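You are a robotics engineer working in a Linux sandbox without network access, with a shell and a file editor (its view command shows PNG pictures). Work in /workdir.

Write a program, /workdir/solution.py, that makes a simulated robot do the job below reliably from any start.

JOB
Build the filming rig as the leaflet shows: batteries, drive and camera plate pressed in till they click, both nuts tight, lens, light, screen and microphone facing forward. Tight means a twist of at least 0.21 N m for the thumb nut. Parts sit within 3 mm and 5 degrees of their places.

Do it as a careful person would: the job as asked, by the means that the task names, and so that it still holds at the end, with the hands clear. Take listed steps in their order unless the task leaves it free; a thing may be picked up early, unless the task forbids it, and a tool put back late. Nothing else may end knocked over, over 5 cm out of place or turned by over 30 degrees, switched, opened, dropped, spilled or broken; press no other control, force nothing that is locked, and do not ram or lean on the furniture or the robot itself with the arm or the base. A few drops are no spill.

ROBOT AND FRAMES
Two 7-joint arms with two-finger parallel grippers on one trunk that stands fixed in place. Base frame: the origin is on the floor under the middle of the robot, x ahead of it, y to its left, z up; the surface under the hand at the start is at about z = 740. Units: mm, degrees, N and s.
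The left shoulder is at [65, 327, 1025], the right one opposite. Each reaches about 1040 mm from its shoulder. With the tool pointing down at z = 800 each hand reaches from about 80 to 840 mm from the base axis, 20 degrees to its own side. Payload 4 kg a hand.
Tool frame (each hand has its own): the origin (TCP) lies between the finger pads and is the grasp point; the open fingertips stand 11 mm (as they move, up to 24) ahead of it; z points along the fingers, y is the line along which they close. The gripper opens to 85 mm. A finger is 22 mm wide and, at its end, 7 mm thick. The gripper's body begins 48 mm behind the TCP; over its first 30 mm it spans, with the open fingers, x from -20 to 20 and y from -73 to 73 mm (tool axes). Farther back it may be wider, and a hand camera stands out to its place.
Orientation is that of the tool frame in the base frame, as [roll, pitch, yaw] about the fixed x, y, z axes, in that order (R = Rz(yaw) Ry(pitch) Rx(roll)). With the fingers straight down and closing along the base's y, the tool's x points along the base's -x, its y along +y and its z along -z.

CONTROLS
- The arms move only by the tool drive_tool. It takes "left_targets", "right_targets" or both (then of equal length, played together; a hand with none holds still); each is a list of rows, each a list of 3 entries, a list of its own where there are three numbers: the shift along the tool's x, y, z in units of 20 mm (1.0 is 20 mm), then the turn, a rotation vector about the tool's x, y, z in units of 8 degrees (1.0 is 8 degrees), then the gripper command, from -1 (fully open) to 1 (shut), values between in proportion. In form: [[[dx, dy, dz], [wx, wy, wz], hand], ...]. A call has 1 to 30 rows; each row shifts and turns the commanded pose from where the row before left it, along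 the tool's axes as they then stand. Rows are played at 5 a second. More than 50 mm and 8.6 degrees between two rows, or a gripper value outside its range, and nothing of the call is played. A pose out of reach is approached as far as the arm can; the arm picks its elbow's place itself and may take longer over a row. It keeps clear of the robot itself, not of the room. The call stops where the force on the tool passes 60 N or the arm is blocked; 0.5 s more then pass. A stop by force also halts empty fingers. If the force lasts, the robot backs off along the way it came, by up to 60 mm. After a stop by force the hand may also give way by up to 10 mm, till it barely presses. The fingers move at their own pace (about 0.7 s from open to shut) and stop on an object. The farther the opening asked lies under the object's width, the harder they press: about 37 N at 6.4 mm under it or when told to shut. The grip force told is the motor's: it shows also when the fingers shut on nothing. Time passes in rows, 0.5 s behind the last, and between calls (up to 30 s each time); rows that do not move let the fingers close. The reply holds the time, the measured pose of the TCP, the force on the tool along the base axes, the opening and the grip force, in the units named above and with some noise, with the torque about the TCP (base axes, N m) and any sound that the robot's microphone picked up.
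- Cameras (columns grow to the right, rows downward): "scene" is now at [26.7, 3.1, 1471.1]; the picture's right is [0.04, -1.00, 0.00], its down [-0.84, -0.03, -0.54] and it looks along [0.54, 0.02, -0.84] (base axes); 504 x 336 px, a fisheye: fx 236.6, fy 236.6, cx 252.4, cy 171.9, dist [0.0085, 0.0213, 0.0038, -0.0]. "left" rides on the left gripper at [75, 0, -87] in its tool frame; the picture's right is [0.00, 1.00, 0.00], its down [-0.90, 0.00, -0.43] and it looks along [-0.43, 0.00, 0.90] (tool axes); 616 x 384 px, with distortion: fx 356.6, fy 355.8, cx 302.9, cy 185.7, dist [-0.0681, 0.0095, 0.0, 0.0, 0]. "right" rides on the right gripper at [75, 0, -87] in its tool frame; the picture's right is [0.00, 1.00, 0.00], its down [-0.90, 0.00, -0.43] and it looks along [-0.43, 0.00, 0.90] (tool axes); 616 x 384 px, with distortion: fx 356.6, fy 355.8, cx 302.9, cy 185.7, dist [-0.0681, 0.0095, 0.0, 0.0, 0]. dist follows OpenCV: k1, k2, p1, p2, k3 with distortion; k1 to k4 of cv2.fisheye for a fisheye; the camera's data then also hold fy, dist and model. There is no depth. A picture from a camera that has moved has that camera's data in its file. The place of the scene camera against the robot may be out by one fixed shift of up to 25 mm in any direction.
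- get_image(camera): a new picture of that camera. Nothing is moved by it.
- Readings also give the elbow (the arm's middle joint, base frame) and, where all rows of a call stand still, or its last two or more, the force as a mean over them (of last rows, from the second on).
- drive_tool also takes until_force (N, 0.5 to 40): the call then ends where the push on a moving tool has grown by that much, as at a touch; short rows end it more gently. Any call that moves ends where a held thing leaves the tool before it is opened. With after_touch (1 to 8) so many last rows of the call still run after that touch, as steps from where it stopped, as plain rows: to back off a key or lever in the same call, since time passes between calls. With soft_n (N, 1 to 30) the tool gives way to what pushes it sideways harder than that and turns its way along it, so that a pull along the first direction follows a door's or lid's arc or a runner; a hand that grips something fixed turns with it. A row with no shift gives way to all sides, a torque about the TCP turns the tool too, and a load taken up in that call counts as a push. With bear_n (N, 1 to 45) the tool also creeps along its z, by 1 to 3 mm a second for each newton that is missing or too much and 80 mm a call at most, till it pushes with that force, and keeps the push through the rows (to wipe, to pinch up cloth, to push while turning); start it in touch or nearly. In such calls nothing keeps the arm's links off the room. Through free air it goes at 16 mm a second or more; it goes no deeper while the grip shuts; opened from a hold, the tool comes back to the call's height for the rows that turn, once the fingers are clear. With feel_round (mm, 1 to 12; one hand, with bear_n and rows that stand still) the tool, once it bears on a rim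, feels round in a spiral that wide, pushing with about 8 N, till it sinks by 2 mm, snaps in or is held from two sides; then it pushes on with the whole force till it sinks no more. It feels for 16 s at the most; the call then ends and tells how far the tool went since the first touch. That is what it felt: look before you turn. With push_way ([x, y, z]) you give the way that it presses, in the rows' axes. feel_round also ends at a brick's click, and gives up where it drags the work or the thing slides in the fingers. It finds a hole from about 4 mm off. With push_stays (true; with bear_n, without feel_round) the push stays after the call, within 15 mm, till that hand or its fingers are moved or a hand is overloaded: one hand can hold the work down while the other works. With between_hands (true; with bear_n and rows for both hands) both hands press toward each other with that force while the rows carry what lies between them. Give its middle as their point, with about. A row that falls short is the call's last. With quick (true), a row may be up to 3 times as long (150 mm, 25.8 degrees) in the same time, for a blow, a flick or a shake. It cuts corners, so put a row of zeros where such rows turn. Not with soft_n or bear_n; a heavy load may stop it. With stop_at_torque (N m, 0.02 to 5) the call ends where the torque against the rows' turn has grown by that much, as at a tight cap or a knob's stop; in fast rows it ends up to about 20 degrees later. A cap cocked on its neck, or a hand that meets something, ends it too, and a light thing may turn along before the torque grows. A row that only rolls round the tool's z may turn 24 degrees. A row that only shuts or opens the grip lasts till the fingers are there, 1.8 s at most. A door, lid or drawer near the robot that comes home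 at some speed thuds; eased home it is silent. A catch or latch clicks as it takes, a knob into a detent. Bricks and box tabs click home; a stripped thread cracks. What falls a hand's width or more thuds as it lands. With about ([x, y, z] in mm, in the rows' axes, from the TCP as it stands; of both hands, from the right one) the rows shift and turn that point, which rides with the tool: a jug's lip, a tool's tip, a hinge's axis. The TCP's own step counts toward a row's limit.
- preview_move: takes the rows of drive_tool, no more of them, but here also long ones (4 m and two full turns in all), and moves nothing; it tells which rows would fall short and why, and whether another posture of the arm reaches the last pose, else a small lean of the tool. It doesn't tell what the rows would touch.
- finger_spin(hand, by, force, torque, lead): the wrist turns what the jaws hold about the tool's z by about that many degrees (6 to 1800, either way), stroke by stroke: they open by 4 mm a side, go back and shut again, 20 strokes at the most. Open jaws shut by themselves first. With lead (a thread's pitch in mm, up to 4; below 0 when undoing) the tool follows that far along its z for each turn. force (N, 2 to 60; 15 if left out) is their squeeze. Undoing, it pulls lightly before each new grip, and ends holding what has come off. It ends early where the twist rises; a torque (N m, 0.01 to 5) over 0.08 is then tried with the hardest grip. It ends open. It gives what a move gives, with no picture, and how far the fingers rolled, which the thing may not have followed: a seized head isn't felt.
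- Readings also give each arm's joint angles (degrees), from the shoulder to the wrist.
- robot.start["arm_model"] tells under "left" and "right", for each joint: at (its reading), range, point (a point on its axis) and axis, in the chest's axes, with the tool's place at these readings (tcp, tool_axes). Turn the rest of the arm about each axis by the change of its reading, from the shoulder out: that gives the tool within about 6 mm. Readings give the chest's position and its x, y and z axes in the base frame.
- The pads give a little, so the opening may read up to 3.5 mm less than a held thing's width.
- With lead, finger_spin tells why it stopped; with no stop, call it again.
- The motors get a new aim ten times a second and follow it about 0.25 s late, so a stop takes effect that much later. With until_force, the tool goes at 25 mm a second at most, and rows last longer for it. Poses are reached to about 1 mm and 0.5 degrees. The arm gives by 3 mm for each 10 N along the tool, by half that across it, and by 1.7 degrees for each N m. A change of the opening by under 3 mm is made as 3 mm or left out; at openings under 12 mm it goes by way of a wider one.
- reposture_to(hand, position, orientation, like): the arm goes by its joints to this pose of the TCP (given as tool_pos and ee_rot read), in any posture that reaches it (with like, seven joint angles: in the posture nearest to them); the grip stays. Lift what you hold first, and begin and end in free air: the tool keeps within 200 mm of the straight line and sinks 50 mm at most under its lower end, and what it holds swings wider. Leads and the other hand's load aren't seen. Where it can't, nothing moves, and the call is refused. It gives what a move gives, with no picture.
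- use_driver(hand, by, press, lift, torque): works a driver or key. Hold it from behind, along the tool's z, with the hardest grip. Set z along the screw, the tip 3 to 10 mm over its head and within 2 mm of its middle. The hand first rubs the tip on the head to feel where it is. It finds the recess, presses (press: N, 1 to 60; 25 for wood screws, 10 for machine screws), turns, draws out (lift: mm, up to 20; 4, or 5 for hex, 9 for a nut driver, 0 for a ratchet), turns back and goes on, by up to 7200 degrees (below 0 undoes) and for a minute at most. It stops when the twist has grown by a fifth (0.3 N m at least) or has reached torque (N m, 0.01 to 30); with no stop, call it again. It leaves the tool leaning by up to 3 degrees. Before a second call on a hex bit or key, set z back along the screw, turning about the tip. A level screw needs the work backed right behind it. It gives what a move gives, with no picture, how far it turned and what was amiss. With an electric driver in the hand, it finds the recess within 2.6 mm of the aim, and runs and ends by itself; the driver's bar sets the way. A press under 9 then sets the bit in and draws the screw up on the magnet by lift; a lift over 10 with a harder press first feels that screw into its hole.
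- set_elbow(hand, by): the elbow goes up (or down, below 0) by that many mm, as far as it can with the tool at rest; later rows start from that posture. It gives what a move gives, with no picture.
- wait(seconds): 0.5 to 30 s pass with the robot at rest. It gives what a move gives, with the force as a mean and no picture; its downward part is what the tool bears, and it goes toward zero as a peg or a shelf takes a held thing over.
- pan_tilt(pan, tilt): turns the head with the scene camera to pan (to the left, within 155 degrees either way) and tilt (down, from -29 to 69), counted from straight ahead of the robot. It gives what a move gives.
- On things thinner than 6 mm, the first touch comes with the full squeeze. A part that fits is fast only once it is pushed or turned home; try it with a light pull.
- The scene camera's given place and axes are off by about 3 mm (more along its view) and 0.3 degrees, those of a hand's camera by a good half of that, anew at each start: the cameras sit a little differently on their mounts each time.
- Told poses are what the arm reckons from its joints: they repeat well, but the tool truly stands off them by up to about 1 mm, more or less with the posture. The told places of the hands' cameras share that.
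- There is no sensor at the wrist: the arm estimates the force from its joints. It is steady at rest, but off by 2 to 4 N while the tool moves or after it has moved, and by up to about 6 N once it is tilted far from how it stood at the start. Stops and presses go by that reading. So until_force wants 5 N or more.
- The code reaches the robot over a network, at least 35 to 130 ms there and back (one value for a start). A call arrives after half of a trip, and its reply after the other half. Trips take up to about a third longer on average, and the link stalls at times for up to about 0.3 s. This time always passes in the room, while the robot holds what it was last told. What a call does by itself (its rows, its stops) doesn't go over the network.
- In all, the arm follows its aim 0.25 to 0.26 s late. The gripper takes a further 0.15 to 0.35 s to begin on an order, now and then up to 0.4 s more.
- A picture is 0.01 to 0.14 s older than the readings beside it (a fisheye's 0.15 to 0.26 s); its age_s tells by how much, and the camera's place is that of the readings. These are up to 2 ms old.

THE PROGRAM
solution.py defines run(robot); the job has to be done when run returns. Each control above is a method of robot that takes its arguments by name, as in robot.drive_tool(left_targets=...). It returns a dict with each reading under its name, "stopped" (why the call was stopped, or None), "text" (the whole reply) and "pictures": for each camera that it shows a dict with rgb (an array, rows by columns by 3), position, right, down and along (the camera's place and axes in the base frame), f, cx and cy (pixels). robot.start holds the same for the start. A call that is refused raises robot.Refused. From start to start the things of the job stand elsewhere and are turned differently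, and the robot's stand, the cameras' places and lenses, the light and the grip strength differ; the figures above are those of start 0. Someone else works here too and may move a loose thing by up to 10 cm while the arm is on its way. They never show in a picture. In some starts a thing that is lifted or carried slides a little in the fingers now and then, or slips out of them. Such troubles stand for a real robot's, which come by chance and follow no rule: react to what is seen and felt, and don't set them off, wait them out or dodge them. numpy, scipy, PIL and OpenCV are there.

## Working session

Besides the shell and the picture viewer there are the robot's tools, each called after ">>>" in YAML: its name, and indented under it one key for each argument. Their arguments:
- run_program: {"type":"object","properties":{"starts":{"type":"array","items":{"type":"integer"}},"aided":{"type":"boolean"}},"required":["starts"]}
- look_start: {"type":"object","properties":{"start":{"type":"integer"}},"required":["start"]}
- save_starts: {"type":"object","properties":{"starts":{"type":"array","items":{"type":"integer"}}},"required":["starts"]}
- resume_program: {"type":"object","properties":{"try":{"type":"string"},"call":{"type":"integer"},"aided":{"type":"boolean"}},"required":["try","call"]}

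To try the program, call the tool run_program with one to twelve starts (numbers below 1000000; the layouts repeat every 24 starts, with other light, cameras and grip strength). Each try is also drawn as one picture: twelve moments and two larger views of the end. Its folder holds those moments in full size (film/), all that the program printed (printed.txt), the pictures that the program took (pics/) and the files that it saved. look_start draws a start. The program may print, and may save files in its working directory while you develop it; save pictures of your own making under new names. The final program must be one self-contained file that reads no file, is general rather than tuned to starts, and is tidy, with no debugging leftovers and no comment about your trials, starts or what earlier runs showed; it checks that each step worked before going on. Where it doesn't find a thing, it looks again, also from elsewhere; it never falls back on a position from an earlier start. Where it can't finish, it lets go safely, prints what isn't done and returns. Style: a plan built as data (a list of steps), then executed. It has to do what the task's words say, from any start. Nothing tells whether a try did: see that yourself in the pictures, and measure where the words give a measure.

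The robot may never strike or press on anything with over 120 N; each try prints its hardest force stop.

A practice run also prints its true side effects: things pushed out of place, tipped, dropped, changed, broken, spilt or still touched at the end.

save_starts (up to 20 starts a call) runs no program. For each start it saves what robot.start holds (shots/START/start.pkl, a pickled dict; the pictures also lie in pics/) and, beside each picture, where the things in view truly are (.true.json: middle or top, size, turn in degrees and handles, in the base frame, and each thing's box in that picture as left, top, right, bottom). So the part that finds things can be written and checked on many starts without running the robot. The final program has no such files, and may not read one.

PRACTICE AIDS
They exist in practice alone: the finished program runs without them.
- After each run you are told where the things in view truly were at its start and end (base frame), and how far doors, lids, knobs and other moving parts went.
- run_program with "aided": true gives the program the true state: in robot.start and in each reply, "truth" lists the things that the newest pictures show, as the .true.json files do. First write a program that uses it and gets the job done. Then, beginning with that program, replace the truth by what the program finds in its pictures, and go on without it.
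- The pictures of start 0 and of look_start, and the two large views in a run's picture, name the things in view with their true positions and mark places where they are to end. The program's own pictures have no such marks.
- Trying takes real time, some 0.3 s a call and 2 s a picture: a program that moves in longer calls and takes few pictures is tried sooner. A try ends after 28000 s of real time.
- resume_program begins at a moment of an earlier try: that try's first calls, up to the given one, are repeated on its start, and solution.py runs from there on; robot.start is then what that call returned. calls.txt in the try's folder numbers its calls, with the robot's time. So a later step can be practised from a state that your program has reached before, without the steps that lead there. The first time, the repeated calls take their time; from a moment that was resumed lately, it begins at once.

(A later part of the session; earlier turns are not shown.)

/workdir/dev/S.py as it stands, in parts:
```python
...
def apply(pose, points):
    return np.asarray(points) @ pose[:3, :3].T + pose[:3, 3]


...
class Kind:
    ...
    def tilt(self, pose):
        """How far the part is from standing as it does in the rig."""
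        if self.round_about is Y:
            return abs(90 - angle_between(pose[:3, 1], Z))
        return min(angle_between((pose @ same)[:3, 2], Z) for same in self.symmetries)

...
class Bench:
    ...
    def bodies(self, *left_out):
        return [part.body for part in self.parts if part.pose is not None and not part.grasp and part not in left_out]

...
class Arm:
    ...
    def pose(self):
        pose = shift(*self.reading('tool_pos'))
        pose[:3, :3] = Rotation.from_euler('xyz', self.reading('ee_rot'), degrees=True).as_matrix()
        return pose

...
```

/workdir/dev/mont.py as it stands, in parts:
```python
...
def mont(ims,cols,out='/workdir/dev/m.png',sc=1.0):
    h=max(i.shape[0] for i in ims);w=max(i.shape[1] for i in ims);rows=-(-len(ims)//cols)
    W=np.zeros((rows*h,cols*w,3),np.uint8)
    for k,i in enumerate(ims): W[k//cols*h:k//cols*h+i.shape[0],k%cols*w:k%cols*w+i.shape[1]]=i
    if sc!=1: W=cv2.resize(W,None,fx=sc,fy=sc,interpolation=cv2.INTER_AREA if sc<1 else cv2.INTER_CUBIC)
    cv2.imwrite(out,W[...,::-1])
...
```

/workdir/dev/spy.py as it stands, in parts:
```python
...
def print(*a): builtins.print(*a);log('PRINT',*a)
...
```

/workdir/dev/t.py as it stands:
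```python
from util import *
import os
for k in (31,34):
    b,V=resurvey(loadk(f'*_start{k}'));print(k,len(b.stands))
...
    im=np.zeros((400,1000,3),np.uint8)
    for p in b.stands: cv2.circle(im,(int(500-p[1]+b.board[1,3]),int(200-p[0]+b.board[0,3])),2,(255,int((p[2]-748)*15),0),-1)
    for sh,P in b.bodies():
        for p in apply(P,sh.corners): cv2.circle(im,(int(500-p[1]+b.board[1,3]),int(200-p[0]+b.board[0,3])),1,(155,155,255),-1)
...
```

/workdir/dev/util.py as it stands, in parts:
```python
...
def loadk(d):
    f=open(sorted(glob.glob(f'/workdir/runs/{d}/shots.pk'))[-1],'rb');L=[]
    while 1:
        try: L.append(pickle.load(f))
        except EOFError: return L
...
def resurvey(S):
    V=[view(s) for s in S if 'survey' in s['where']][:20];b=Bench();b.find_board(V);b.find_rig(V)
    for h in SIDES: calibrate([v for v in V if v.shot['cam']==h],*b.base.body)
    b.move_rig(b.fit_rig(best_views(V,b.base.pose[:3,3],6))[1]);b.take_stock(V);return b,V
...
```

```bash
cd /workdir && cat src/f_motion.py src/g_plan.py src/h_handle.py
```

```text
# ------------------------------------------------------------------------------ motion

UPPER_ARM, FOREARM, WRIST_TO_TCP = 420.8, 314.4, 309.5
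SIDES = {'left': 1, 'right': -1}
WIDE_OPEN = 85.0


def shoulder(hand):
    return np.array([60.0, 330.0 * SIDES[hand], 1025.0])


def to_wrist(hand, tool):
    return tool[:3, 3] - WRIST_TO_TCP * tool[:3, 2] - shoulder(hand)


def posture(hand, tool):
    """The joint angles that reach a tool pose with the elbow at its highest."""
    wrist = to_wrist(hand, tool)
    stretch, bearing, side = norm(wrist), heading(wrist), SIDES[hand]
    cosines = [(UPPER_ARM ** 2 + stretch ** 2 - FOREARM ** 2) / (2 * UPPER_ARM * stretch),
               (stretch ** 2 - UPPER_ARM ** 2 - FOREARM ** 2) / (2 * UPPER_ARM * FOREARM)]
    rise, bend = np.degrees(np.arccos(np.clip(cosines, -1, 1)))
    pitch = np.degrees(np.arccos(wrist[2] / stretch)) - rise
    rest = turn(-(pitch + bend) * Y) @ turn(-bearing * Z) @ tool
    twist, nod, roll = heading(rest[:, 2]), np.degrees(np.arccos(np.clip(rest[2, 2], -1, 1))), -heading(rest[2])
    return np.array([-side * bearing, pitch, 0.0, bend, side * twist, nod, side * roll])


def strain(hand, tool):
    """How awkward a tool pose is for the arm; infinite where it is out of reach."""
    joints, stretch = np.abs(posture(hand, tool)), norm(to_wrist(hand, tool))
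    spare = np.array([(stretch - 250) / 3, (728 - stretch) / 2, 120 - joints[0], 120 - joints[4],
                      115 - joints[5], joints[5] - 4, 168 - joints[6]])
    return np.inf if spare.min() < 0 else 30 * np.sum(np.exp(-spare / 7))


def within_reach(hand, tool):
    """The tool pose, moved level toward the shoulder as far as it has to be."""
    wrist = to_wrist(hand, tool)
    outward = wrist * [1, 1, 0]
    excess = norm(outward) - np.sqrt(max(715 ** 2 - wrist[2] ** 2, 0))
    return shift(*(-max(excess, 0) * unit(outward))) @ tool


class Arm:
    """One arm with its gripper, its camera and its load. aim is the pose that the rows have commanded."""

    def __init__(self, robot, hand):
        self.robot, self.hand, self.reply = robot, hand, robot.start
        self.aim, self.opening = self.pose, min(self.width, WIDE_OPEN)
        self.mount, self.load, self.clicked = np.eye(4), None, False
        self.parking = shift(380, 520 * SIDES[hand], 1200) @ pointing_down(90 * SIDES[hand])

    def reading(self, name):
        return np.array(self.reply[f'{self.hand}_{name}'], float)

    @property
    def pose(self):
        pose = shift(*self.reading('tool_pos'))
        pose[:3, :3] = Rotation.from_euler('xyz', self.reading('ee_rot'), degrees=True).as_matrix()
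        return pose

    @property
    def width(self):
        return float(self.reading('grip_width'))

    def holds(self, width):
        return max(1.5, width - 4.5) < self.width < width + 3

    def command(self, control, **arguments):
        """Calls one of the robot's controls; tells whether it ran without a stop."""
        try:
            self.reply = getattr(self.robot, control)(**arguments)
        except self.robot.Refused as refusal:
            raise Setback(f'{control} was refused: {refusal}') from refusal
        self.aim = self.pose
        self.clicked |= bool(re.search('heard:.*(snap|click)', self.reply['text']))
        return not self.reply['stopped']

    def row(self, move=np.eye(4)):
        return [(move[:3, 3] / 20).tolist(), (turn_of(move) / 8).tolist(), 1 - 2 * self.opening / WIDE_OPEN]

    def play(self, rows, **options):
        return all(self.command('drive_tool', **{f'{self.hand}_targets': rows[first:first + 30]}, **options)
                   for first in range(0, len(rows), 30))

    def line(self, *goals, stride=40.0, **options):
        """Moves straight through poses, by stride mm a row; tells whether nothing stopped it."""
        poses = [self.aim]
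        for goal in goals:
            start = poses[-1]
            way, twist = goal[:3, 3] - start[:3, 3], turn_of(inverse(start) @ goal)
            count = int(max(norm(way) / stride, norm(twist) / min(stride, 8))) + 1
            poses += [shift(*(k / count * way)) @ start @ turn(k / count * twist) for k in range(1, count + 1)]
        arrived = self.play([self.row(inverse(a) @ b) for a, b in zip(poses, poses[1:])], **options)
        if arrived:
            self.aim = goals[-1]
        return arrived

    def move(self, *goals, **options):
        """Like line, where nothing should be in the way."""
        if not self.line(*goals, **options):
            raise Setback(self.reply['stopped'])
        if not close_to(self.pose, self.aim, 15, 5):
            self.aim = self.pose
            raise Setback(f'the {self.hand} arm fell short')

    def settle(self, goal):
        """Moves to a near pose and takes out what the joints' friction leaves over."""
        for _ in range(3):
            self.aim = self.pose
            if close_to(self.aim, goal, 0.5, 0.25):
                break
            self.move(goal)

    def swing_to(self, goal, bound_for=None):
        """Moves through free air by the joints, ending with the elbow up and the wrist ready for a later pose."""
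        joints = posture(self.hand, goal)
        if bound_for is not None:
            joints[6] = posture(self.hand, bound_for)[6]
        orientation = Rotation.from_matrix(goal[:3, :3]).as_euler('xyz', degrees=True)
        if not self.command('reposture_to', hand=self.hand, position=goal[:3, 3].tolist(),
                            orientation=orientation.tolist(), like=joints.tolist()):
            raise Setback(self.reply['stopped'])
        self.aim = goal

    def bear_down(self, force, **options):
        self.play([self.row()] * 4, bear_n=force, push_way=(-self.aim[2, :3]).tolist(), **options)

    def spin(self, degrees, torque, lead):
        """Turns a nut in strokes. Returns how far the fingers rolled, and whether the twist rose to torque."""
        self.command('finger_spin', hand=self.hand, by=degrees, force=20, torque=torque, lead=lead)
        self.opening, stop = self.width, self.reply['stopped'] or ''
        if stop and 'twist' not in stop:
            raise Setback(stop)
        return self.reply['fingers rolled'], 'rose to the torque' in stop

    def set_opening(self, opening):
        self.opening = float(np.clip(opening, 0, WIDE_OPEN))
        self.play([self.row()] * 2)

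    def look(self):
        self.line(self.aim)
        picture = self.robot.get_image(camera=self.hand)['pictures'][self.hand]
        return View(picture, self.pose, self.width, self.mount)


# ---------------------------------------------------------------------- grasp planning

STEEPEST_LEAN = 70.0
PICK_PLAY, PLACE_PLAY = (16, 9), (9,)


@dataclass
class Reach:
    """A tool pose at which the fingers open or shut, and how wide they may open there."""
    cost: float = np.inf
    tool: np.ndarray = None
    opening: float = None


@dataclass
class Target:
    """Poses, each with a cost, at any of which a part may be; the tool comes straight down from rise above."""
    poses: list
    costs: list
    rise: float = 30.0
    lean: float = STEEPEST_LEAN
    plays: tuple = PLACE_PLAY


@dataclass
class Transfer:
    """A way to take a part such that the same hand can put it at a target."""
    cost: float = np.inf
    part: Part = None
    hand: str = None
    grasp: Grasp = None
    pick: Reach = None


def cheapest(options):
    return min(options, key=lambda option: option.cost)


class Planner:
    """Chooses the hand, the grasp and the tool poses for moving one part."""

    def __init__(self, bench, part):
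        self.bench, self.part, self.kind = bench, part, part.kind
        self.obstacles = np.vstack([bench.stands, *(apply(pose, shape.points) for shape, pose in bench.bodies(part))])

    def crowding(self, tool, width, opening):
        """What it costs that the hand comes near things at a tool pose and on the way up from it."""
        shut, spread = hand_shape(round(width)), hand_shape(round(opening))
        corners = apply(tool, np.vstack([*shut.hulls[:2], *spread.hulls]))
        floor = self.bench.headroom(corners, 4)
        if floor < 0.3 or corners[:, 0].min() < 110:
            return np.inf
        near = self.obstacles[np.all((self.obstacles > corners.min(axis=0) - 12)
                                     & (self.obstacles < corners.max(axis=0) + 12), axis=1)]
        gap = min(shape.distance(apply(inverse(tool), near - height * Z)).min(initial=12)
                  for shape, height in ((shut, 0), (spread, 0), (spread, 30), (spread, 70)))
        if gap < 0.5:
            return np.inf
        behind_board = apply(inverse(self.bench.board), corners[corners[:, 2] < 1080])[:, 0].max() - self.bench.half[0]
        return 40 * np.exp(-gap / 2.5) + 15 * np.exp(-floor) + (max(behind_board, 0) / 9) ** 2

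    def candidates(self, target, grasp):
        """The (cost, tool pose) pairs that bring the part to a target, the most upright first."""
        tools = (np.array(target.poses)[:, None] @ self.kind.equivalents @ grasp.tool).reshape(-1, 4, 4)
        leans = np.degrees(np.arccos(np.clip(-tools[:, 2, 2], -1, 1)))
        costs = np.repeat(target.costs, len(self.kind.equivalents)) + leans ** 2 / 60 + leans / 4
        return [(costs[k], tools[k]) for k in np.argsort(costs) if leans[k] < target.lean]

    def reach(self, hand, target, grasp, limit=np.inf):
        """The cheapest way, under a limit, for a hand to have the part at a target in this grasp."""
        best = Reach(limit)
        for cost, tool in self.candidates(target, grasp):
            if cost >= best.cost:
                break
            cost += max(strain(hand, tool), strain(hand, shift(z=target.rise) @ tool))
            for rank, play in enumerate(target.plays):
                if cost + 12 * rank < best.cost:
                    opening = min(max(grasp.width + play, 15), WIDE_OPEN)
                    total = cost + 12 * rank + self.crowding(tool, grasp.width, opening)
                    best = cheapest([best, Reach(total, tool, opening)])
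        return best if best.tool is not None else Reach()

    def fits_hand(self, grasp):
        points = apply(inverse(grasp.tool), self.kind.shape.points)
        return all(hand_shape(round(grasp.width + play)).distance(points).min() > 1 for play in (4, 12))

    def transfer(self, target, hands=tuple(SIDES)):
        """The cheapest way to take the part where it lies and put it at a target."""
        source, best, promising = Target([self.part.pose], [0], plays=PICK_PLAY), Transfer(), []
        for grasp in self.kind.grasps:
            picks = self.candidates(source, grasp)
            places = picks and self.candidates(target, grasp)
            if places:
                promising.append((grasp.cost + picks[0][0] + places[0][0], grasp))
        for least, grasp in sorted(promising, key=lambda pair: pair[0]):
            if least >= best.cost:
                break
            for hand in hands if self.fits_hand(grasp) else ():
                pick = self.reach(hand, source, grasp, best.cost - grasp.cost)
                if pick.tool is not None:
                    place = self.reach(hand, target, grasp, best.cost - grasp.cost - pick.cost)
                    best = cheapest([best, Transfer(grasp.cost + pick.cost + place.cost, self.part, hand, grasp, pick)])
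        return best

    def free_spots(self, next_hand):
        """A few (cost, place) pairs on the board that have room and that both hands reach, if they can."""
        bench, room = self.bench, norm((self.kind.shape.high - self.kind.shape.low)[:2]) / 2
        grid = itertools.product(spaced(bench.half[0] - 35, 25), spaced(bench.half[1] - 35, 25), [0])
        rated, spots = [], []
        for spot in apply(bench.board, list(grid)):
            clear = norm(self.obstacles[:, :2] - spot[:2]).min() - min(room, 60)
            strains = {hand: strain(hand, shift(*(spot + 90 * Z)) @ pointing_down(0)) for hand in SIDES}
            cost = min(strains[next_hand], 80) + min(max(strains.values()), 15) + 30 * np.exp(-clear / 20)
            rated.append((cost + 20 * np.exp(bench.off_board(spot) / 40), spot))
        for cost, spot in sorted(rated, key=lambda pair: pair[0]):
            if len(spots) < 8 and all(norm(spot - other) > 70 for _, other in spots):
                spots.append((cost, spot))
        return spots

    def stopover(self, seat):
        """Where to set the part down so that it can be taken anew for its seat, upright if possible."""
        kind = self.kind
        if kind is FILTER:
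            return Target([self.part.first_pose], [0])
        next_hand = min(SIDES, key=lambda hand: norm(seat[:3, 3] - shoulder(hand)))
        poses, costs = [], []
        for (cost, spot), rest, yaw in itertools.product(self.free_spots(next_hand), kind.rests, range(0, 360, 30)):
            lying = turn(yaw * Z) @ rest @ shift(*-kind.shape.middle)
            poses.append(shift(*(spot - apply(lying, kind.shape.corners)[:, 2].min() * Z)) @ lying)
            costs.append(cost + 2 * kind.tilt(lying))
        return Target(poses, costs)


# ---------------------------------------------------------------------------- handling

TOUCH = 7.0
SURVEY_Z = TABLE_Z + 355
HELD_FIRM = (0.7, 0.4, 0.7, 0.4, 0.7, 0.4)
HELD_SLIDING = (30, 0.4, 30, 0.4, 30, 0.4)
SETTLED = (1.5, 1.5, 1.0, 1.0, 1.0, 2.0)
FINE = (2, 1, 0.5)


class Handler:
    """Looks, carries and sets down, with one arm over the bench at a time."""

    def __init__(self, robot):
        self.arms = {hand: Arm(robot, hand) for hand in SIDES}
        self.arm = self.arms['left']
        self.bench = Bench()
        self.surveys, self.calibrated = 0, False

    def way_up(self, tool):
        """Poses that lead from a tool pose to where hand and load swing clear of all parts."""
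        arm = self.arm
        top = max([BOARD_Z + 140] + [apply(pose, shape.corners)[:, 2].max() for shape, pose in self.bench.bodies()])
        tips = apply(inverse(arm.load.grasp.tool), arm.load.kind.shape.corners) if arm.load else np.zeros((1, 3))
        length = max(norm(tips + WRIST_TO_TCP * Z).max(), WRIST_TO_TCP + 25)
        rise = max(top + 45 + length - apply(tool, -WRIST_TO_TCP * Z)[2], 0)
        return [within_reach(arm.hand, shift(z=share * rise) @ tool) for share in (0.5, 1.0)]

    def in_lane(self, tool):
        """The pose drawn back from whatever stands behind the board."""
        behind = apply(inverse(self.bench.board), tool[:3, 3])[0] - self.bench.half[0]
        return shift(-max(behind + 130, 0)) @ tool if tool[2, 3] < SURVEY_Z - 10 else tool

    def aside(self, tool):
        """A pose high over a tool pose from which the camera sees the gap between the fingers at a slant."""
        top = self.way_up(tool)[-1]
        across = 70 * unit(top[:3, 1] * [1, 1, 0])
        sides = [within_reach(self.arm.hand, shift(*(side * across)) @ top) for side in (-1, 1)]
        return min(sides, key=lambda pose: 2 * pose[0, 3] + norm(to_wrist(self.arm.hand, pose)))

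    def climb(self):
        way = self.way_up(self.arm.aim)
        if self.bench.board is not None and not close_to(self.arm.aim, self.in_lane(way[-1]), 8, 1):
            self.arm.move(*way, self.in_lane(way[-1]))

    def park(self):
        if not close_to(self.arm.aim, self.arm.parking, 20, 10):
            self.climb()
            self.arm.swing_to(self.arm.parking)

    def use(self, hand):
        if hand != self.arm.hand:
            self.park()
            self.arm = self.arms[hand]
        return self.arm

    def fly_over(self, tool):
        """Brings the hand to the clear pose over a tool pose."""
        top = self.way_up(tool)[-1]
        if not close_to(self.way_up(self.arm.aim)[-1], top, 90, 25):
            self.climb()
            self.arm.swing_to(self.in_lane(top), tool)
        if not close_to(self.arm.aim, top, 2, 1):
            self.arm.move(*self.way_up(self.arm.aim), top)

    def come_down(self, tool):
        self.arm.move(*reversed(self.way_up(tool)), tool)

    def look(self):
        """Takes a picture. A load is fitted in it, and its grasp renewed if it has slid."""
        view, part = self.arm.look(), self.arm.load
        if part:
            if not self.arm.holds(part.grasp.width):
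                raise Setback(f'the {part.kind.name} slipped out of the fingers')
            shape, pads = part.kind.shape, view.tool @ shift(z=10)
            expected = view.tool @ inverse(part.grasp.tool)
            firm, part.pose = scored([view], shape, expected, (), freedom=HELD_FIRM, tolerances=FINE, axes=pads)
            guesses = [pads @ shift(x, 0, z) @ turn(pitch * Y) @ inverse(pads) @ expected
                       for x, z, pitch in itertools.product((0, -8, 8), (0, -8, 8, 18), (0, -15, 15))]
            slid, pose = highest(scored([view], shape, guess, (), freedom=HELD_SLIDING, axes=pads) for guess in guesses)
            if slid > 1.15 * firm + 0.02:
                part.pose, part.grasp = pose, Grasp(inverse(pose) @ view.tool, part.grasp.width)
            view.blockers.append(part.body)
        return view

    def survey(self):
        """Photographs the whole bench with both hands, from other places each time, and finds all parts."""
        bench, views = self.bench, {}
        for hand in SIDES:
            self.use(hand)
            self.park()
        for hand in SIDES:
            self.use(hand)
            views[hand] = [self.look()]
        if bench.board is None:
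            bench.find_board(sum(views.values(), []))
        depth, spread = ((110, 0), (135, 50), (70, -50))[self.surveys % 3]
        self.surveys += 1
        for hand, side in SIDES.items():
            arm = self.use(hand)
            spots = [(-depth, 450), (-depth, 270), (-depth, 90), (depth, 90), (depth, 270), (depth, 450)]
            for x, y in spots:
                spot = apply(bench.board, [x - 30, side * (y + spread), SURVEY_Z - BOARD_Z])
                arm.swing_to(within_reach(hand, placed(spot, pointing_down(0, 25))))
                views[hand].append(self.look())
        bench.find_board(sum(views.values(), []))
        bench.find_rig(sum(views.values(), []))
        if not self.calibrated:
            for hand in reversed(SIDES):
                self.calibrate_camera(hand, views[hand])
            self.calibrated = True
            bench.move_rig(bench.fit_rig(best_views(sum(views.values(), []), bench.base.pose[:3, 3], 6))[1])
        bench.take_stock(sum(views.values(), []))

    def calibrate_camera(self, hand, views):
        """Adds three views of the base to a hand's views, and finds from all how its camera sits."""
        arm, spot = self.use(hand), self.bench.base.pose[:3, 3] + [-20, 40 * SIDES[hand], 190]
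        for yaw in (-120, 0, 120):
            arm.swing_to(within_reach(hand, placed(spot, pointing_down(heading(spot - shoulder(hand)) + yaw))))
            views.append(self.look())
        arm.mount = calibrate(views, *self.bench.base.body)

    def take(self, transfer):
        """Looks at a part once more from close by, grips it and lifts it."""
        arm, part, grasp, tool = self.use(transfer.hand), transfer.part, transfer.grasp, transfer.pick.tool
        upward = unit(Z - tool[2, 1] * tool[:3, 1])
        hover = within_reach(arm.hand, shift(*(65 * upward)) @ tool)
        self.fly_over(self.aside(hover))
        arm.set_opening(max(transfer.pick.opening, 40))
        views = [self.look()]
        self.come_down(hover)
        views.append(self.look())
        score, pose = self.bench.judge(views, part, part.pose)
        pose = part.kind.nearest(pose, part.pose)
        if score < PLAUSIBLE or not close_to(pose, part.pose, 9, 15):
            raise Setback(f'the {part.kind.name} is not where it was')
        tool, part.pose = pose @ inverse(part.pose) @ tool, pose
        arm.set_opening(transfer.pick.opening)
        arm.aim = hover
        arm.line(within_reach(arm.hand, shift(*(50 * upward)) @ tool), shift(*(30 * upward)) @ tool, tool,
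                 stride=5, until_force=TOUCH + 1)
        if not close_to(arm.pose, tool, 4, 2):
            raise Setback(f'the fingers met something beside the {part.kind.name}')
        arm.set_opening(0)
        error = inverse(tool) @ arm.pose
        if not (arm.holds(grasp.width) and arm.line(shift(z=20) @ arm.aim, stride=5, until_force=20)):
            raise Setback(f'the {part.kind.name} did not come up in the fingers')
        arm.load = part
        part.grasp = Grasp(grasp.tool @ shift(*(error[:3, 3] * [1, 0, 1])) @ turn(turn_of(error) * Y), grasp.width)

    def let_go(self):
        """Opens the fingers a little; a load is taken to stay where it is."""
        arm, part = self.arm, self.arm.load
        if part:
            part.pose = arm.pose @ inverse(part.grasp.tool) if arm.holds(part.grasp.width) else None
            part.grasp = arm.load = None
        arm.set_opening(max(arm.width + PLACE_PLAY[0], 15))

    def set_down(self, target):
        arm, part = self.arm, self.arm.load
        for _ in range(3):
            grasp = part.grasp
            tool = Planner(self.bench, part).reach(arm.hand, target, grasp).tool
            if tool is None:
                break
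            self.fly_over(tool)
            self.look()
            if part.grasp is grasp:
                self.come_down(shift(z=target.rise) @ tool)
                arm.line(shift(z=-4) @ tool, stride=3, until_force=TOUCH - 1)
                self.let_go()
                return
        raise Setback(f'there is no way to set the {part.kind.name} down')

    def recover(self):
        """Frees the hand after a setback, keeping a load that it still holds."""
        arm = self.arm
        arm.line(arm.aim)
        if not arm.holds(arm.load.grasp.width) if arm.load else arm.opening == 0:
            self.let_go()
        self.climb()
```

```bash
cd /workdir && cat src/i_build.py dev/util.py dev/spy.py dev/t.py dev/build.py dev/tab.py
```

```text
# ---------------------------------------------------------------------------- building

ATTEMPTS = 8
STOPOVER_COST = 70.0
CLICK_FORCE = 44.0
NUT_TORQUE, NUT_PITCH, NUT_TRAVEL = 0.32, 1.25, 7.5


@dataclass
class Step:
    """One step of the leaflet: a part goes straight down onto a host and is then finished.

    The part meets its host at entry mm over its seat, and is lowered to proud mm over it.
    """
    title: str
    kind: Kind
    host: Kind
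    seat: tuple
    entry: float
    proud: float
    finish: Callable


class Builder(Handler):
    """Carries out the steps."""

    def host(self, step):
        return next(part for part in self.bench.rig if part.kind is step.host)

    def seat(self, step):
        return self.host(step).pose @ shift(*step.seat)

    def target(self, step):
        """The seat, or the way into it from where the part may be let go if the fingers have no room."""
        if step.kind is NUT:
            return Target([self.seat(step)], [0], step.entry + 15, lean=5)
        heights = np.linspace(0, 0.65 * step.entry, 5)
        return Target([self.seat(step) @ shift(z=height) for height in heights], [0, 30, 40, 50, 60], step.entry + 10)

    def height_over_seat(self, step, pose):
        """How high a part stands over its seat; infinite if it is not in line with it."""
        kind, seat = step.kind, self.seat(step)
        offset = inverse(seat) @ kind.nearest(pose, seat)
        way, axis = apply(offset, kind.shape.middle) - kind.shape.middle, kind.round_about
        angle = norm(turn_of(offset)) if axis is None else angle_between(offset[:3, :3] @ axis, axis)
        return abs(way[2]) if norm(way[:2]) < 3 and angle < 5 else np.inf

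    def loose(self, step):
        return [part for part in self.bench.parts
                if part.kind is step.kind and part.pose is not None and not (part.in_rig or part.grasp)]

    def carry_out(self, step):
        """Works at a step till it is done, looking the bench over again after each setback."""
        upset, stopovers = self.bench.stands is None, 0
        for attempt in range(1, ATTEMPTS + 1):
            try:
                if upset:
                    self.recover()
                    self.survey()
                upset = False
                part = next((p for p in self.loose(step) if self.height_over_seat(step, p.pose) < step.entry + 2), None)
                part = part or self.bring(step, STOPOVER_COST * (1 + 3 * stopovers))
                if part:
                    step.finish(self, step, part)
                    part.in_rig = True
                    return
                stopovers += 1
            except Setback as setback:
                print(f'{step.title}: {setback}')
                upset = True
                if attempt == ATTEMPTS:
                    raise
        raise Setback(f'the {step.kind.name} could not be brought to its seat')

    def fetch(self, step, stopover_cost):
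        """Takes a part for a step. Returns where it has to stop over first, if anywhere."""
        planners = [Planner(self.bench, part) for part in self.loose(step)]
        if not planners:
            raise Setback(f'no {step.kind.name} is in sight')
        best, stopover = cheapest(planner.transfer(self.target(step)) for planner in planners), None
        for planner in planners if best.cost > stopover_cost else ():
            place = planner.stopover(self.seat(step))
            transfer = planner.transfer(place)
            transfer.cost += stopover_cost
            if transfer.cost < best.cost:
                best, stopover = transfer, place
        if best.part is None:
            raise Setback(f'the {step.kind.name} lies where it cannot be gripped')
        self.take(best)
        return stopover

    def bring(self, step, stopover_cost):
        """Returns a part that is lowered into its seat and still held, or None if it was set down on the way."""
        loaded = [hand for hand, arm in self.arms.items() if arm.load]
        stopover = None if loaded else self.fetch(step, stopover_cost)
        part = self.use(loaded[0]).load if loaded else self.arm.load
        if stopover is None and self.insert(step, part):
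            return part
        self.set_down(stopover or Planner(self.bench, part).stopover(self.seat(step)))
        return None

    def insert(self, step, part):
        """Lines the held part up by sight and lowers it; tells whether it went in."""
        arm, host, misses = self.arm, self.host(step), 0
        for _ in range(5):
            grasp, target = part.grasp, self.target(step)
            tool = Planner(self.bench, part).reach(arm.hand, target, grasp).tool
            if tool is None or misses == 2:
                break
            on_host = inverse(host.pose) @ tool @ inverse(grasp.tool)
            hover = within_reach(arm.hand, shift(z=step.entry + 18) @ tool)
            self.fly_over(hover)
            self.follow_rig(self.look())
            if part.grasp is grasp:
                self.come_down(hover)
                view = self.look()
                self.follow_rig(view, host)
            if part.grasp is grasp:
                goal = host.pose @ on_host @ inverse(part.pose) @ view.tool
                arm.settle(shift(z=step.entry + 6) @ goal)
                if self.lower(step, goal):
                    return True
                misses += 1
        return False

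    def follow_rig(self, view, host=None):
        """Renews the rig's pose from one view, and then that of a part that has play in it."""
        support, move = self.bench.fit_rig([view])
        if support < 1.4 * PLAUSIBLE:
            raise Setback('the rig is not where it was')
        self.bench.move_rig(move)
        if host not in (None, self.bench.base):
            host.pose = scored([view], *host.body, self.bench.bodies(host), freedom=HELD_FIRM, tolerances=FINE)[1]

    def lower(self, step, goal):
        """Lowers the held part to a goal, feeling for the opening if it lands early."""
        arm = self.arm
        arm.clicked = False

        def height():
            return arm.pose[2, 3] - goal[2, 3]

        for search in ({}, {'feel_round': 2}, {'feel_round': 4}, None):
            arm.line(shift(z=-height() - 3) @ arm.aim, stride=3 if height() < 40 else 5, until_force=TOUCH)
            if not arm.holds(arm.load.grasp.width):
                raise Setback(f'the {step.kind.name} slipped out of the fingers')
            if search is None or height() < step.proud + 2.5:
                break
            arm.bear_down(18, **search)
            if height() < step.proud + 2.5:
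                break
        return height() < step.proud + 2.5

    def inspect(self, step, part):
        """Draws the empty hand back, looks at the part twice and returns its height over the seat."""
        arm = self.arm
        arm.move(shift(z=25) @ arm.aim, within_reach(arm.hand, shift(z=60) @ arm.aim), stride=15)
        arm.set_opening(max(arm.opening, 45))
        views = [self.look()]
        arm.move(*self.way_up(arm.aim), self.aside(arm.aim))
        views.append(self.look())
        self.bench.move_rig(self.bench.fit_rig(views)[1])
        score, part.pose = highest(
            scored(views, part.kind.shape, guess, self.bench.bodies(part), freedom=SETTLED, tolerances=FINE)
            for guess in (self.seat(step), part.kind.nearest(part.pose, self.seat(step))))
        height = self.height_over_seat(step, part.pose)
        if score < PLAUSIBLE or height > step.entry + 2:
            raise Setback(f'the {part.kind.name} is not seen in its place')
        return height

    def reach_over(self, part, grasps, opening):
        """Brings whichever empty hand suits best to just over one of several tool poses on a part."""
        planner, target = Planner(self.bench, part), Target([part.pose], [0], 20)
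        hand, reach = min(((hand, planner.reach(hand, target, grasp)) for hand in SIDES for grasp in grasps),
                          key=lambda option: option[1].cost + 10 * (option[0] != self.arm.hand))
        if reach.tool is None:
            raise Setback(f'the {part.kind.name} is out of reach')
        self.use(hand)
        self.fly_over(reach.tool)
        self.arm.set_opening(opening)
        self.come_down(shift(z=target.rise) @ reach.tool)
        return reach.tool

    def press_top(self, step, part, force):
        """Presses on a part with the shut fingers and returns the height over the seat that they feel."""
        body = part.kind.shape.solids[0]
        top = shift(*(body.middle + body.half * Z))
        part.pose = self.seat(step)
        pokes = [Grasp(top @ pointing_down(yaw) @ shift(z=-fingertip(0)), 0) for yaw in range(0, 360, 45)]
        tool = self.reach_over(part, pokes, 0)
        self.arm.clicked = False
        self.arm.line(shift(z=-3) @ tool, stride=3, until_force=TOUCH)
        for share in (0.5, 1.0, 1.0):
            self.arm.bear_down(share * force)
        return self.arm.pose[2, 3] - tool[2, 3]

    def let_rest(self, step, part):
        if part.grasp:
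            self.let_go()
            if self.inspect(step, part) < 2.5:
                return
        self.press_top(step, part, 12)
        if self.inspect(step, part) > 3:
            raise Setback(f'the {part.kind.name} stands proud')

    def click_in(self, step, part):
        if part.grasp:
            for force, search in ((CLICK_FORCE / 2, {}), (CLICK_FORCE, {}), (CLICK_FORCE, {'feel_round': 2})):
                if not self.arm.clicked:
                    self.arm.bear_down(force, **search)
            self.let_go()
            if self.arm.clicked:
                part.pose = self.seat(step)
                return
            self.inspect(step, part)
        if self.press_top(step, part, CLICK_FORCE) > 1 and not self.arm.clicked:
            raise Setback(f'the {part.kind.name} has not clicked')

    def screw_down(self, step, part):
        """Runs a nut down till the twist rises, and once more to be sure that it turns no further."""
        pinch = part.kind.pinches[0]
        lift = pinch.point[2] - pinch.depths[0] + fingertip(pinch.width)
        travel = NUT_TRAVEL if part.grasp else self.height_over_seat(step, part.pose)
        part.pose = self.seat(step) @ shift(z=travel)
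        if not part.grasp:
            tool = self.reach_over(part, [Grasp(shift(z=lift) @ pointing_down(0), pinch.width)], pinch.width + 12)
            self.arm.move(tool, stride=3, until_force=TOUCH)
        arm, was_tight = self.arm, False
        part.grasp = arm.load = None
        for degrees in (240, 720, 720, 720, 720, 720, 720):
            rolled, tight = arm.spin(degrees, NUT_TORQUE, NUT_PITCH)
            travel = max(travel - NUT_PITCH * rolled / 360, 0)
            score, part.pose = scored([self.look()], part.kind.shape, self.seat(step) @ shift(z=travel),
                                      self.bench.bodies(part), freedom=SETTLED, tolerances=FINE)
            if score < PLAUSIBLE:
                raise Setback('the nut is not on its rod')
            if tight and was_tight:
                break
            was_tight = tight
            spot = [*part.pose[:2, 3], self.seat(step)[2, 3] + travel + lift]
            arm.settle(placed(spot, pointing_down(heading(arm.pose[:, 0]))))
        else:
            raise Setback('the nut does not get tight')
        if self.inspect(step, part) > 2.5:
            raise Setback('the nut binds before it is down')

    def stand_clear(self):
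        """Sets down what is still held and parks both arms."""
        for hand in (self.arm.hand, *SIDES):
            try:
                arm = self.use(hand)
                self.recover()
                if arm.load:
                    self.set_down(Planner(self.bench, arm.load).stopover(arm.pose))
                self.park()
            except Setback as setback:
                print(f'While standing clear: {setback}')


# ---------------------------------------------------------------------------- the plan
# Left and right are as seen from the rig's front, the side away from the batteries.

PLAN = [
    Step('press in the left battery', BATTERY, BASE, (-95, 46, 16), 8, 4.5, Builder.click_in),
    Step('press in the right battery', BATTERY, BASE, (-15, 46, 16), 8, 4.5, Builder.click_in),
    Step('press in the drive', DRIVE, BASE, (85, 50, 16), 13, 4.5, Builder.click_in),
    Step('press in the camera plate', PLATE, BASE, (0, -20, 16), 5, 4, Builder.click_in),
    Step('set the camera on its plate', CAMERA, PLATE, (0, 0, 14), 7, 0.5, Builder.let_rest),
    Step('slide the left grip on', GRIP, BASE, (-110, -20, 16), 117, 1.5, Builder.let_rest),
    Step('slide the right grip on', GRIP, BASE, (110, -20, 16), 117, 1.5, Builder.let_rest),
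    Step('lay the top bar on', BAR, BASE, (0, -20, 116), 17, 1.5, Builder.let_rest),
    Step('tighten the left thumb nut', NUT, BASE, (-110, -20, 124), 9, NUT_TRAVEL, Builder.screw_down),
    Step('tighten the right thumb nut', NUT, BASE, (110, -20, 124), 9, NUT_TRAVEL, Builder.screw_down),
    Step('stand the light in its shoe', LIGHT, BAR, (-60, 2.5, 8), 13, 1, Builder.let_rest),
    Step('stand the receiver in its shoe', RECEIVER, BAR, (0, 0, 8), 13, 1, Builder.let_rest),
    Step('stand the cradle in its shoe', CRADLE, BAR, (60, 0, 8), 13, 1, Builder.let_rest),
    Step('slide the filter into the light', FILTER, LIGHT, (0, -11.7, 26), 46, 1.5, Builder.let_rest),
    Step('lay the microphone in its cradle', MICROPHONE, CRADLE, (0, 0, 40), 15, 0.5, Builder.let_rest),
]


def run(robot):
    builder, remaining = Builder(robot), list(PLAN)
    try:
        while remaining:
            builder.carry_out(remaining[0])
            remaining.pop(0)
    except Setback:
        print('Not done: ' + '; '.join(step.title for step in remaining))
    finally:
        builder.stand_clear()
import sys,pickle,glob,time
sys.path.insert(0,'/workdir/dev')
from S import *
from mont import mont
np.set_printoptions(precision=2,suppress=True,linewidth=170)
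def toolof(r,h):
    T=shift(*r[h+'_tool_pos']);T[:3,:3]=Rotation.from_euler('xyz',r[h+'_ee_rot'],degrees=True).as_matrix();return T
def mkview(s,mount=None):
    h=s['cam'];v=View(s,toolof(s['read'],h),s['read'][h+'_grip_width'],mount[h] if mount else np.eye(4));v.shot=s;return v
def load(d): return pickle.load(open(sorted(glob.glob(f'/workdir/runs/{d}/shots.pkl'))[-1],'rb'))
def ortho(v,pose,xr,yr,z,res):
    gx,gy=np.meshgrid(np.arange(*xr,res),np.arange(yr[1],yr[0],-res))
    px,_=v.project(apply(pose,np.dstack([gx,gy,gx*0+z])))
    return cv2.remap(v.rgb,px.astype(np.float32),None,cv2.INTER_CUBIC)
def draw(v,items,size=400,crop=True,gam=0.8,others=(),sc=1):
    P=[]
    for sh,po in items:
        t=Tracing(v,sh,po,others,1);P.append(v.project(t.world)[0])
    A=np.vstack(P) if P else np.zeros((0,2))
    if crop and len(A):
        c=(A.max(0)+A.min(0))/2;r=(A.max(0)-A.min(0)).max()/2+10;k=size/2/r;o=size/2-k*c;dim=(size,size)
    elif crop: k=size/616;o=np.zeros(2);dim=(size,size)
    else: k=sc;o=np.zeros(2);dim=(int(616*sc),int(384*sc))
    im=cv2.warpAffine(v.rgb,np.array([[k,0,o[0]],[0,k,o[1]]],float),dim,flags=cv2.INTER_CUBIC)
    im=(255*(im/255.)**gam).astype(np.uint8)
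    for p in A*k+o: cv2.circle(im,(int(p[0]*16),int(p[1]*16)),14,(255,0,255) if not crop else (255,255,0),-1,cv2.LINE_AA,4)
    return im
KN={'rig base':BASE,'rig battery':BATTERY,'video drive':DRIVE,'camera plate':PLATE,'video camera':CAMERA,'wooden grip':GRIP,'top bar':BAR,'thumb nut':NUT,'video light':LIGHT,'sound receiver':RECEIVER,'microphone cradle':CRADLE,'warm filter':FILTER,'microphone':MICROPHONE}
def truepose(t): return shift(*t['centre'])@turn(Z*t['yaw'])@shift(*-KN[t['name']].shape.middle)
def loadk(d):
    f=open(sorted(glob.glob(f'/workdir/runs/{d}/shots.pk'))[-1],'rb');L=[]
    while 1:
        try: L.append(pickle.load(f))
        except EOFError: return L
def view(s,mount=None):
    h=s['cam'];v=View(s,toolof(s['read'],h),s['read'][h+'_grip_width'],s['mount'] if mount is None else mount[h]);v.shot=s;return v
def bench(s):
    b=Bench(*s['board']);b.stands=np.zeros((0,3))
    for p,(n,P,r,g) in zip(b.parts,s['parts']): p.pose=p.first_pose=P;p.in_rig=r;p.grasp=g and Grasp(*g)
    return b
def resurvey(S):
    V=[view(s) for s in S if 'survey' in s['where']][:20];b=Bench();b.find_board(V);b.find_rig(V)
    for h in SIDES: calibrate([v for v in V if v.shot['cam']==h],*b.base.body)
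    b.move_rig(b.fit_rig(best_views(V,b.base.pose[:3,3],6))[1]);b.take_stock(V);return b,V
def lean(T): return None if T is None else round(angle_between(T[:3,2],-Z))
def dry(b):
    B=Builder.__new__(Builder);B.bench=b;got=[];B.take=got.append
    for st in PLAN:
        for k in range(4):
            t0=time.time()
            try: so=B.fetch(st,STOPOVER_COST*(1+3*k))
            except Setback as e: print('FAIL',e);return
            t=got[-1];r=Planner(b,t.part).reach(t.hand,so or B.target(st),t.grasp);P=r.tool@inverse(t.grasp.tool)
            if so or t.cost>45: print('  ',st.kind.name,t.hand[0],'cost',round(t.cost),'w',t.grasp.width,'g',t.grasp.cost,'pick',lean(t.pick.tool),round(t.pick.cost),'place',lean(r.tool),round(r.cost),('STOP',P[:3,3].round(),round(st.kind.tilt(P))) if so else round(B.height_over_seat(st,P)),f'{time.time()-t0:.0f}s')
            t.part.pose=P
            if not so: t.part.pose=B.seat(st);t.part.in_rig=True;break
import pickle,time,os,sys,traceback,builtins
np.set_printoptions(precision=1,suppress=True,linewidth=200)
KN={'rig base':BASE,'rig battery':BATTERY,'video drive':DRIVE,'camera plate':PLATE,'video camera':CAMERA,'wooden grip':GRIP,'top bar':BAR,'thumb nut':NUT,'video light':LIGHT,'sound receiver':RECEIVER,'microphone cradle':CRADLE,'warm filter':FILTER,'microphone':MICROPHONE}
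SPY=None
def log(*a):
    with open('log.txt','a') as f: builtins.print(f"{SPY.n} {SPY.last['clock']:.0f}s",*a,file=f)
def print(*a): builtins.print(*a);log('PRINT',*a)
def stack(): return '>'.join(f.name for f in traceback.extract_stack()[:-2] if f.name not in('<module>','run','f','w','command','play','<genexpr>','line','move','main','carry_out','bring','fetch','highest','real_run') and 'solution' in f.filename)
class Spy:
    def __init__(s,r): s.r=r;s.start=r.start;s.Refused=r.Refused;s.shots=[];s.last=r.start;s.tag='';s.n=0;s.T=[]
    def __getattr__(s,n):
        def f(**k):
            t=time.time();s.n+=1;d=getattr(s.r,n)(**k)
            if n=='get_image':
                p=dict(d['pictures'][k['camera']]);p.update(truth=d.get('truth'),cam=k['camera'],tag=s.tag,where=stack(),n=s.n,read={k:v for k,v in s.last.items() if k not in('pictures','text','truth','arm_model')},
                  parts=[(q.kind.name,q.pose,q.in_rig,q.grasp and (q.grasp.tool,q.grasp.width)) for q in s.b.bench.parts],mount=s.b.arm.mount,board=(s.b.bench.board,s.b.bench.half))
                with open('shots.pk','ab') as g: pickle.dump(p,g)
                s.shots.append(0);s.T=d.get('truth') or [];log('   shot',len(s.shots)-1,stack())
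            else:
                s.last=d;h=k.get('hand') or ('left' if 'left_targets' in k else 'right')
                with open('text.txt','a') as g: builtins.print(s.n,d['clock'],stack(),h[0],n[:6],*[f'{a}={len(b) if "targets" in a else b}' for a,b in k.items() if a not in('hand','position','orientation','like','push_way')],np.array(d[h+'_tool_pos']),np.array(d[h+'_ee_rot']),'F',np.array(d[h+'_contact_force']),'w',d[h+'_grip_width'],np.int32(d[h+'_joint angles']),(d['stopped'] or '')[:110],*re.findall('heard.*|fingers rolled.*|.*felt.*|.*first touch.*',d['text']),f'{time.time()-t:.0f}',file=g)
            return d
        return f
def terr(K,P):
    T=[t for t in SPY.T if KN.get(t['name']) is K]
    if P is None or not T: return ''
    m=apply(P,K.shape.middle);t=min(T,key=lambda t:norm(m-t['centre']));dy=wrap(heading(P[:3,0])-t['yaw']) if K is not MICROPHONE else wrap(heading(P[:3,1])-90-t['yaw'])
    if K.reversible: dy=wrap(2*dy)/2
    return f"err {m-t['centre']} yaw {0 if K.round_about is Z else dy:.1f} tilt {K.tilt(P):.1f}/{t['tilt']}"
def wrapm(c,n,after):
    o=getattr(c,n)
    def w(*a,**k):
        t=time.process_time();r=o(*a,**k);after(r,time.process_time()-t,*a,**k);return r
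    setattr(c,n,w)
def lean(T): return None if T is None else round(angle_between(T[:3,2],-Z))
wrapm(Bench,'judge',lambda r,t,b,v,p,q: 'seek' in stack() or log('   judge',p.kind.name,round(r[0],2),apply(r[1],p.kind.shape.middle),round(p.kind.tilt(r[1])),terr(p.kind,r[1])))
wrapm(Bench,'seek',lambda r,t,b,v,p,q: log('   seek',p.kind.name,round(r[0],2),r[1] is not None and (apply(r[1],p.kind.shape.middle),round(p.kind.tilt(r[1]))),terr(p.kind,r[1]),f'{t:.0f}s'))
wrapm(Bench,'fit_rig',lambda r,t,b,*a: log('   rig',round(r[0],2),apply(r[1],b.base.pose[:3,3]),round(heading((r[1]@b.base.pose)[:,0]),2),terr(BASE,r[1]@b.base.pose)))
wrapm(Bench,'find_board',lambda r,t,b,v: log('   board',b.board[:3,3],turn_of(b.board)[2].round(1),b.half))
wrapm(Planner,'transfer',lambda r,t,p,g: log('   plan',p.kind.name,len(g.poses),round(r.cost,1),r.hand,r.grasp and (r.grasp.width,r.grasp.cost,lean(r.grasp.tool),lean(r.pick.tool),round(r.pick.cost),r.pick.opening),f'{t:.1f}s'))
wrapm(Handler,'calibrate_camera',lambda r,t,s,h,v: log('   mount',h,s.arm.mount[:3,3],turn_of(s.arm.mount).round(2).tolist()))
wrapm(Builder,'lower',lambda r,t,s,st,g: log('   lower',r,s.arm.pose[:3,3]-g[:3,3]))
wrapm(Builder,'press_top',lambda r,t,s,*a: log('   press_top',round(r,1),s.arm.clicked))
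SC=[]
_scored=scored
def scored(*a,**k):
    r=_scored(*a,**k);SC.append(r);del SC[:-40]
    if sys._getframe(1).f_code.co_name in('screw_down','follow_rig') or stack().endswith('inspect'):
        K=[K for K in KIT if K.shape is a[1]][0];log('   fit',stack(),K.name,round(r[0],2),(inverse(a[2])@r[1])[:3,3],turn_of(inverse(a[2])@r[1]),terr(K,r[1]))
    return r
_look=Handler.look
def w(s):
    p=s.arm.load;g=p and p.grasp;del SC[:];v=_look(s)
    if p: d=inverse(v.tool)@p.pose@g.tool;log('   held','SLID' if p.grasp is not g else '',round(SC[0][0],2),round(highest(SC[1:])[0],2),apply(d,Z*10)-Z*10,turn_of(d),terr(p.kind,p.pose))
    return v
Handler.look=w
_co=Builder.carry_out
def w(s,step):
    SPY.b=s;SPY.tag=step.title;log('STEP',step.title);_co(s,step)
Builder.carry_out=w
real_run=run
def run(robot):
    global SPY
    SPY=Spy(robot);t=time.time()
    try: real_run(SPY)
    except Exception: log(traceback.format_exc());raise
    d=robot.get_image(camera='scene');pickle.dump(d.get('truth'),open('end.pkl','wb'))
    log('END',round(time.time()-t),'cpu',round(time.process_time()))
from util import *
for k in (31,34):
    b,V=resurvey(loadk(f'*_start{k}'));print(k,len(b.stands));dry(b)
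    im=np.zeros((400,1000,3),np.uint8)
    for p in b.stands: cv2.circle(im,(int(500-p[1]+b.board[1,3]),int(200-p[0]+b.board[0,3])),2,(255,int((p[2]-748)*15),0),-1)
    for sh,P in b.bodies():
        for p in apply(P,sh.corners): cv2.circle(im,(int(500-p[1]+b.board[1,3]),int(200-p[0]+b.board[0,3])),1,(155,155,255),-1)
mont([im],1)
import glob,sys
src=''.join(open(f).read() for f in sorted(glob.glob('/workdir/src/*.py')))
open('/workdir/dev/S.py','w').write(src)
if len(sys.argv)>1:
    extra=''.join('\n\n'+open(f).read() for f in sys.argv[1:] if f!='final')
    open('/workdir/solution.py','w').write(src+extra)
import json,glob,numpy as np,pickle
from collections import defaultdict
def things(s):
    T={}
    for c in ('scene','left','right'):
        for t in json.load(open(f'/workdir/shots/{s}/pics/000_{c}.true.json'))['things']:
            T[(t['name'],tuple(t['centre']))]=t
    return list(T.values())
if __name__=='__main__':
    by=defaultdict(list)
    for s in range(24):
        T=things(s)
        b=[t for t in T if t['name']=='rig base'][0]
        a=np.radians(b['yaw']+90);R=np.array([[np.cos(a),np.sin(a)],[-np.sin(a),np.cos(a)]])
        d=pickle.load(open(f'shots/{s}/start.pkl','rb'))
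        print(s,len(T),b['centre'],b['yaw'],b['size'],b['foot_top_z'],d['left_tool_pos'],d['right_tool_pos'])
        for t in T:
            p=R@(np.array(t['centre'][:2])-b['centre'][:2])
            by[t['name']].append((s,int(p[0]),int(p[1]),int(t['yaw']),tuple(int(v) for v in t['size']),t['tilt'],t['foot_top_z'][0]-b['foot_top_z'][0]))
    for n,v in by.items():
        print(n,set(x[4:] for x in v))
        print('   ',' '.join(f'({x[1]},{x[2]},{x[3]})' for x in v))
```

```bash
cd /workdir && export OMP_NUM_THREADS=1 && python3 dev/build.py && cd dev && cat > t.py <<'E'
from util import *
import os
for k in (31,34):
    b,V=resurvey(loadk(f'*_start{k}'));print(k,len(b.stands))
    pickle.dump(([ (p.pose) for p in b.parts],b.board,b.half,b.stands),open(f'/tmp/b{k}.pkl','wb'))
    for p in b.parts: print(p.kind.name,apply(p.pose,p.kind.shape.middle),round(p.kind.tilt(p.pose)), p.pose[:3,1],p.pose[:3,2])
    print(b.board[:3,3],b.half)
    im=np.zeros((400,1000,3),np.uint8)
    for p in b.stands: cv2.circle(im,(int(500-p[1]+b.board[1,3]),int(200-p[0]+b.board[0,3])),2,(255,int((p[2]-748)*15),0),-1)
    for sh,P in b.bodies():
        for p in apply(P,sh.corners): cv2.circle(im,(int(500-p[1]+b.board[1,3]),int(200-p[0]+b.board[0,3])),1,(155,155,255),-1)
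    if k==31: im0=im
mont([im0,im],1)
E
time python3 t.py; cat mont.py
```

```text
31 998
base [436.47  10.97 813.83] 0 [ 1.  0. -0.] [ 0. -0.  1.]
drive [587.42 -79.12 777.39] 0 [0.01 1.   0.  ] [ 0. -0.  1.]
filter [536.18 401.9  778.96] 0 [0. 1. 0.] [-0. -0.  1.]
wooden grip [554.49 317.6  798.01] 0 [ 0. -1.  0.] [0. 0. 1.]
wooden grip [ 584.49 -162.4   797.99] 0 [ 0. -1. -0.] [ 0. -0.  1.]
camera plate [308.78 117.67 758.18] 0 [ 0.28  0.96 -0.  ] [0. 0. 1.]
cradle [ 381.32 -194.13  770.44] 0 [1.   0.05 0.  ] [-0.  0.  1.]
thumb nut [ 408.25 -318.92  754.4 ] 0 [-0. -1.  0.] [0. 0. 1.]
thumb nut [329.49 181.09 754.6 ] 0 [ 0. -1. -0.] [ 0. -0.  1.]
camera [399.83 434.67 783.75] 0 [ 0.55  0.84 -0.  ] [ 0. -0.  1.]
top bar [ 455.83 -425.24  760.45] 10 [-0.23  0.96  0.17] [-0.01 -0.18  0.98]
battery [557.03 159.6  760.46] 0 [-0.15  0.99  0.  ] [ 0. -0.  1.]
battery [599.1  -32.75 760.67] 0 [ 0.14  0.99 -0.  ] [-0.  0.  1.]
microphone [ 412.24 -243.89  760.56] 0 [ 1.   -0.04 -0.  ] [ 0. -0.  1.]
light [ 686.26 -307.46  751.83] 86 [ 0.06 -0.   -1.  ] [ 0.95 -0.31  0.06]
receiver [466.69 304.72 775.84] 0 [ 0.85  0.52 -0.  ] [ 0. -0.  1.]
[478.33  14.   748.  ] [168.5  438.96]
34 773
base [382.78 -51.46 814.6 ] 0 [1.   0.01 0.  ] [-0.  0.  1.]
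drive [ 534.64 -140.4   777.54] 0 [-0.01  1.   -0.  ] [0. 0. 1.]
filter [476.45 340.01 779.17] 0 [-0.01  1.   -0.  ] [0. 0. 1.]
wooden grip [571.11  34.27 797.93] 0 [ 0.  1. -0.] [-0.  0.  1.]
wooden grip [ 662.3  -241.31  757.11] 90 [-0.02 -0.46  0.89] [ 1.   -0.05  0.  ]
camera plate [285.08 209.51 760.18] 1 [ 0.06  1.   -0.02] [0.01 0.02 1.  ]
cradle [ 354.69 -302.06  772.84] 0 [-0.98 -0.21 -0.  ] [-0.  0.  1.]
thumb nut [368.33 252.66 756.9 ] 2 [0. 1. 0.] [ 0.03 -0.    1.  ]
thumb nut [ 403.25 -249.6   754.59] 0 [-0.01  1.   -0.  ] [0. 0. 1.]
camera [294.62 354.58 783.93] 0 [-0.69 -0.72  0.  ] [0. 0. 1.]
top bar [ 409.33 -477.68  764.54] 6 [0.52 0.85 0.06] [ 0.04 -0.1   0.99]
battery [570.98 157.51 760.83] 0 [-0.23  0.97 -0.  ] [-0.  0.  1.]
battery [559.55 -88.51 760.74] 0 [-0.33  0.94 -0.  ] [0. 0. 1.]
microphone [ 396.75 -351.32  768.04] 0 [ 1.    0.01 -0.  ] [ 0. -0.  1.]
light [ 494.07 -249.89  787.07] 2 [ 0.92 -0.38  0.03] [-0.02  0.02  1.  ]
receiver [482.96 -26.81 776.07] 0 [ 0.98  0.22 -0.  ] [0. 0. 1.]
[423.29 -51.3  748.  ] [168.8  438.08]
import sys,pickle,numpy as np,cv2
def mont(ims,cols,out='/workdir/dev/m.png',sc=1.0):
    h=max(i.shape[0] for i in ims);w=max(i.shape[1] for i in ims);rows=-(-len(ims)//cols)
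    W=np.zeros((rows*h,cols*w,3),np.uint8)
    for k,i in enumerate(ims): W[k//cols*h:k//cols*h+i.shape[0],k%cols*w:k%cols*w+i.shape[1]]=i
    if sc!=1: W=cv2.resize(W,None,fx=sc,fy=sc,interpolation=cv2.INTER_AREA if sc<1 else cv2.INTER_CUBIC)
    cv2.imwrite(out,W[...,::-1])
if __name__=='__main__':
    S=pickle.load(open(sys.argv[1]+'/shots.pkl','rb'))
    idx=eval(sys.argv[2]);mont([S[i]['rgb'] for i in idx],int(sys.argv[3]),sc=float(sys.argv[4]) if len(sys.argv)>4 else 1)
real	1m16.881s
user	1m16.750s
sys	0m1.276s
```

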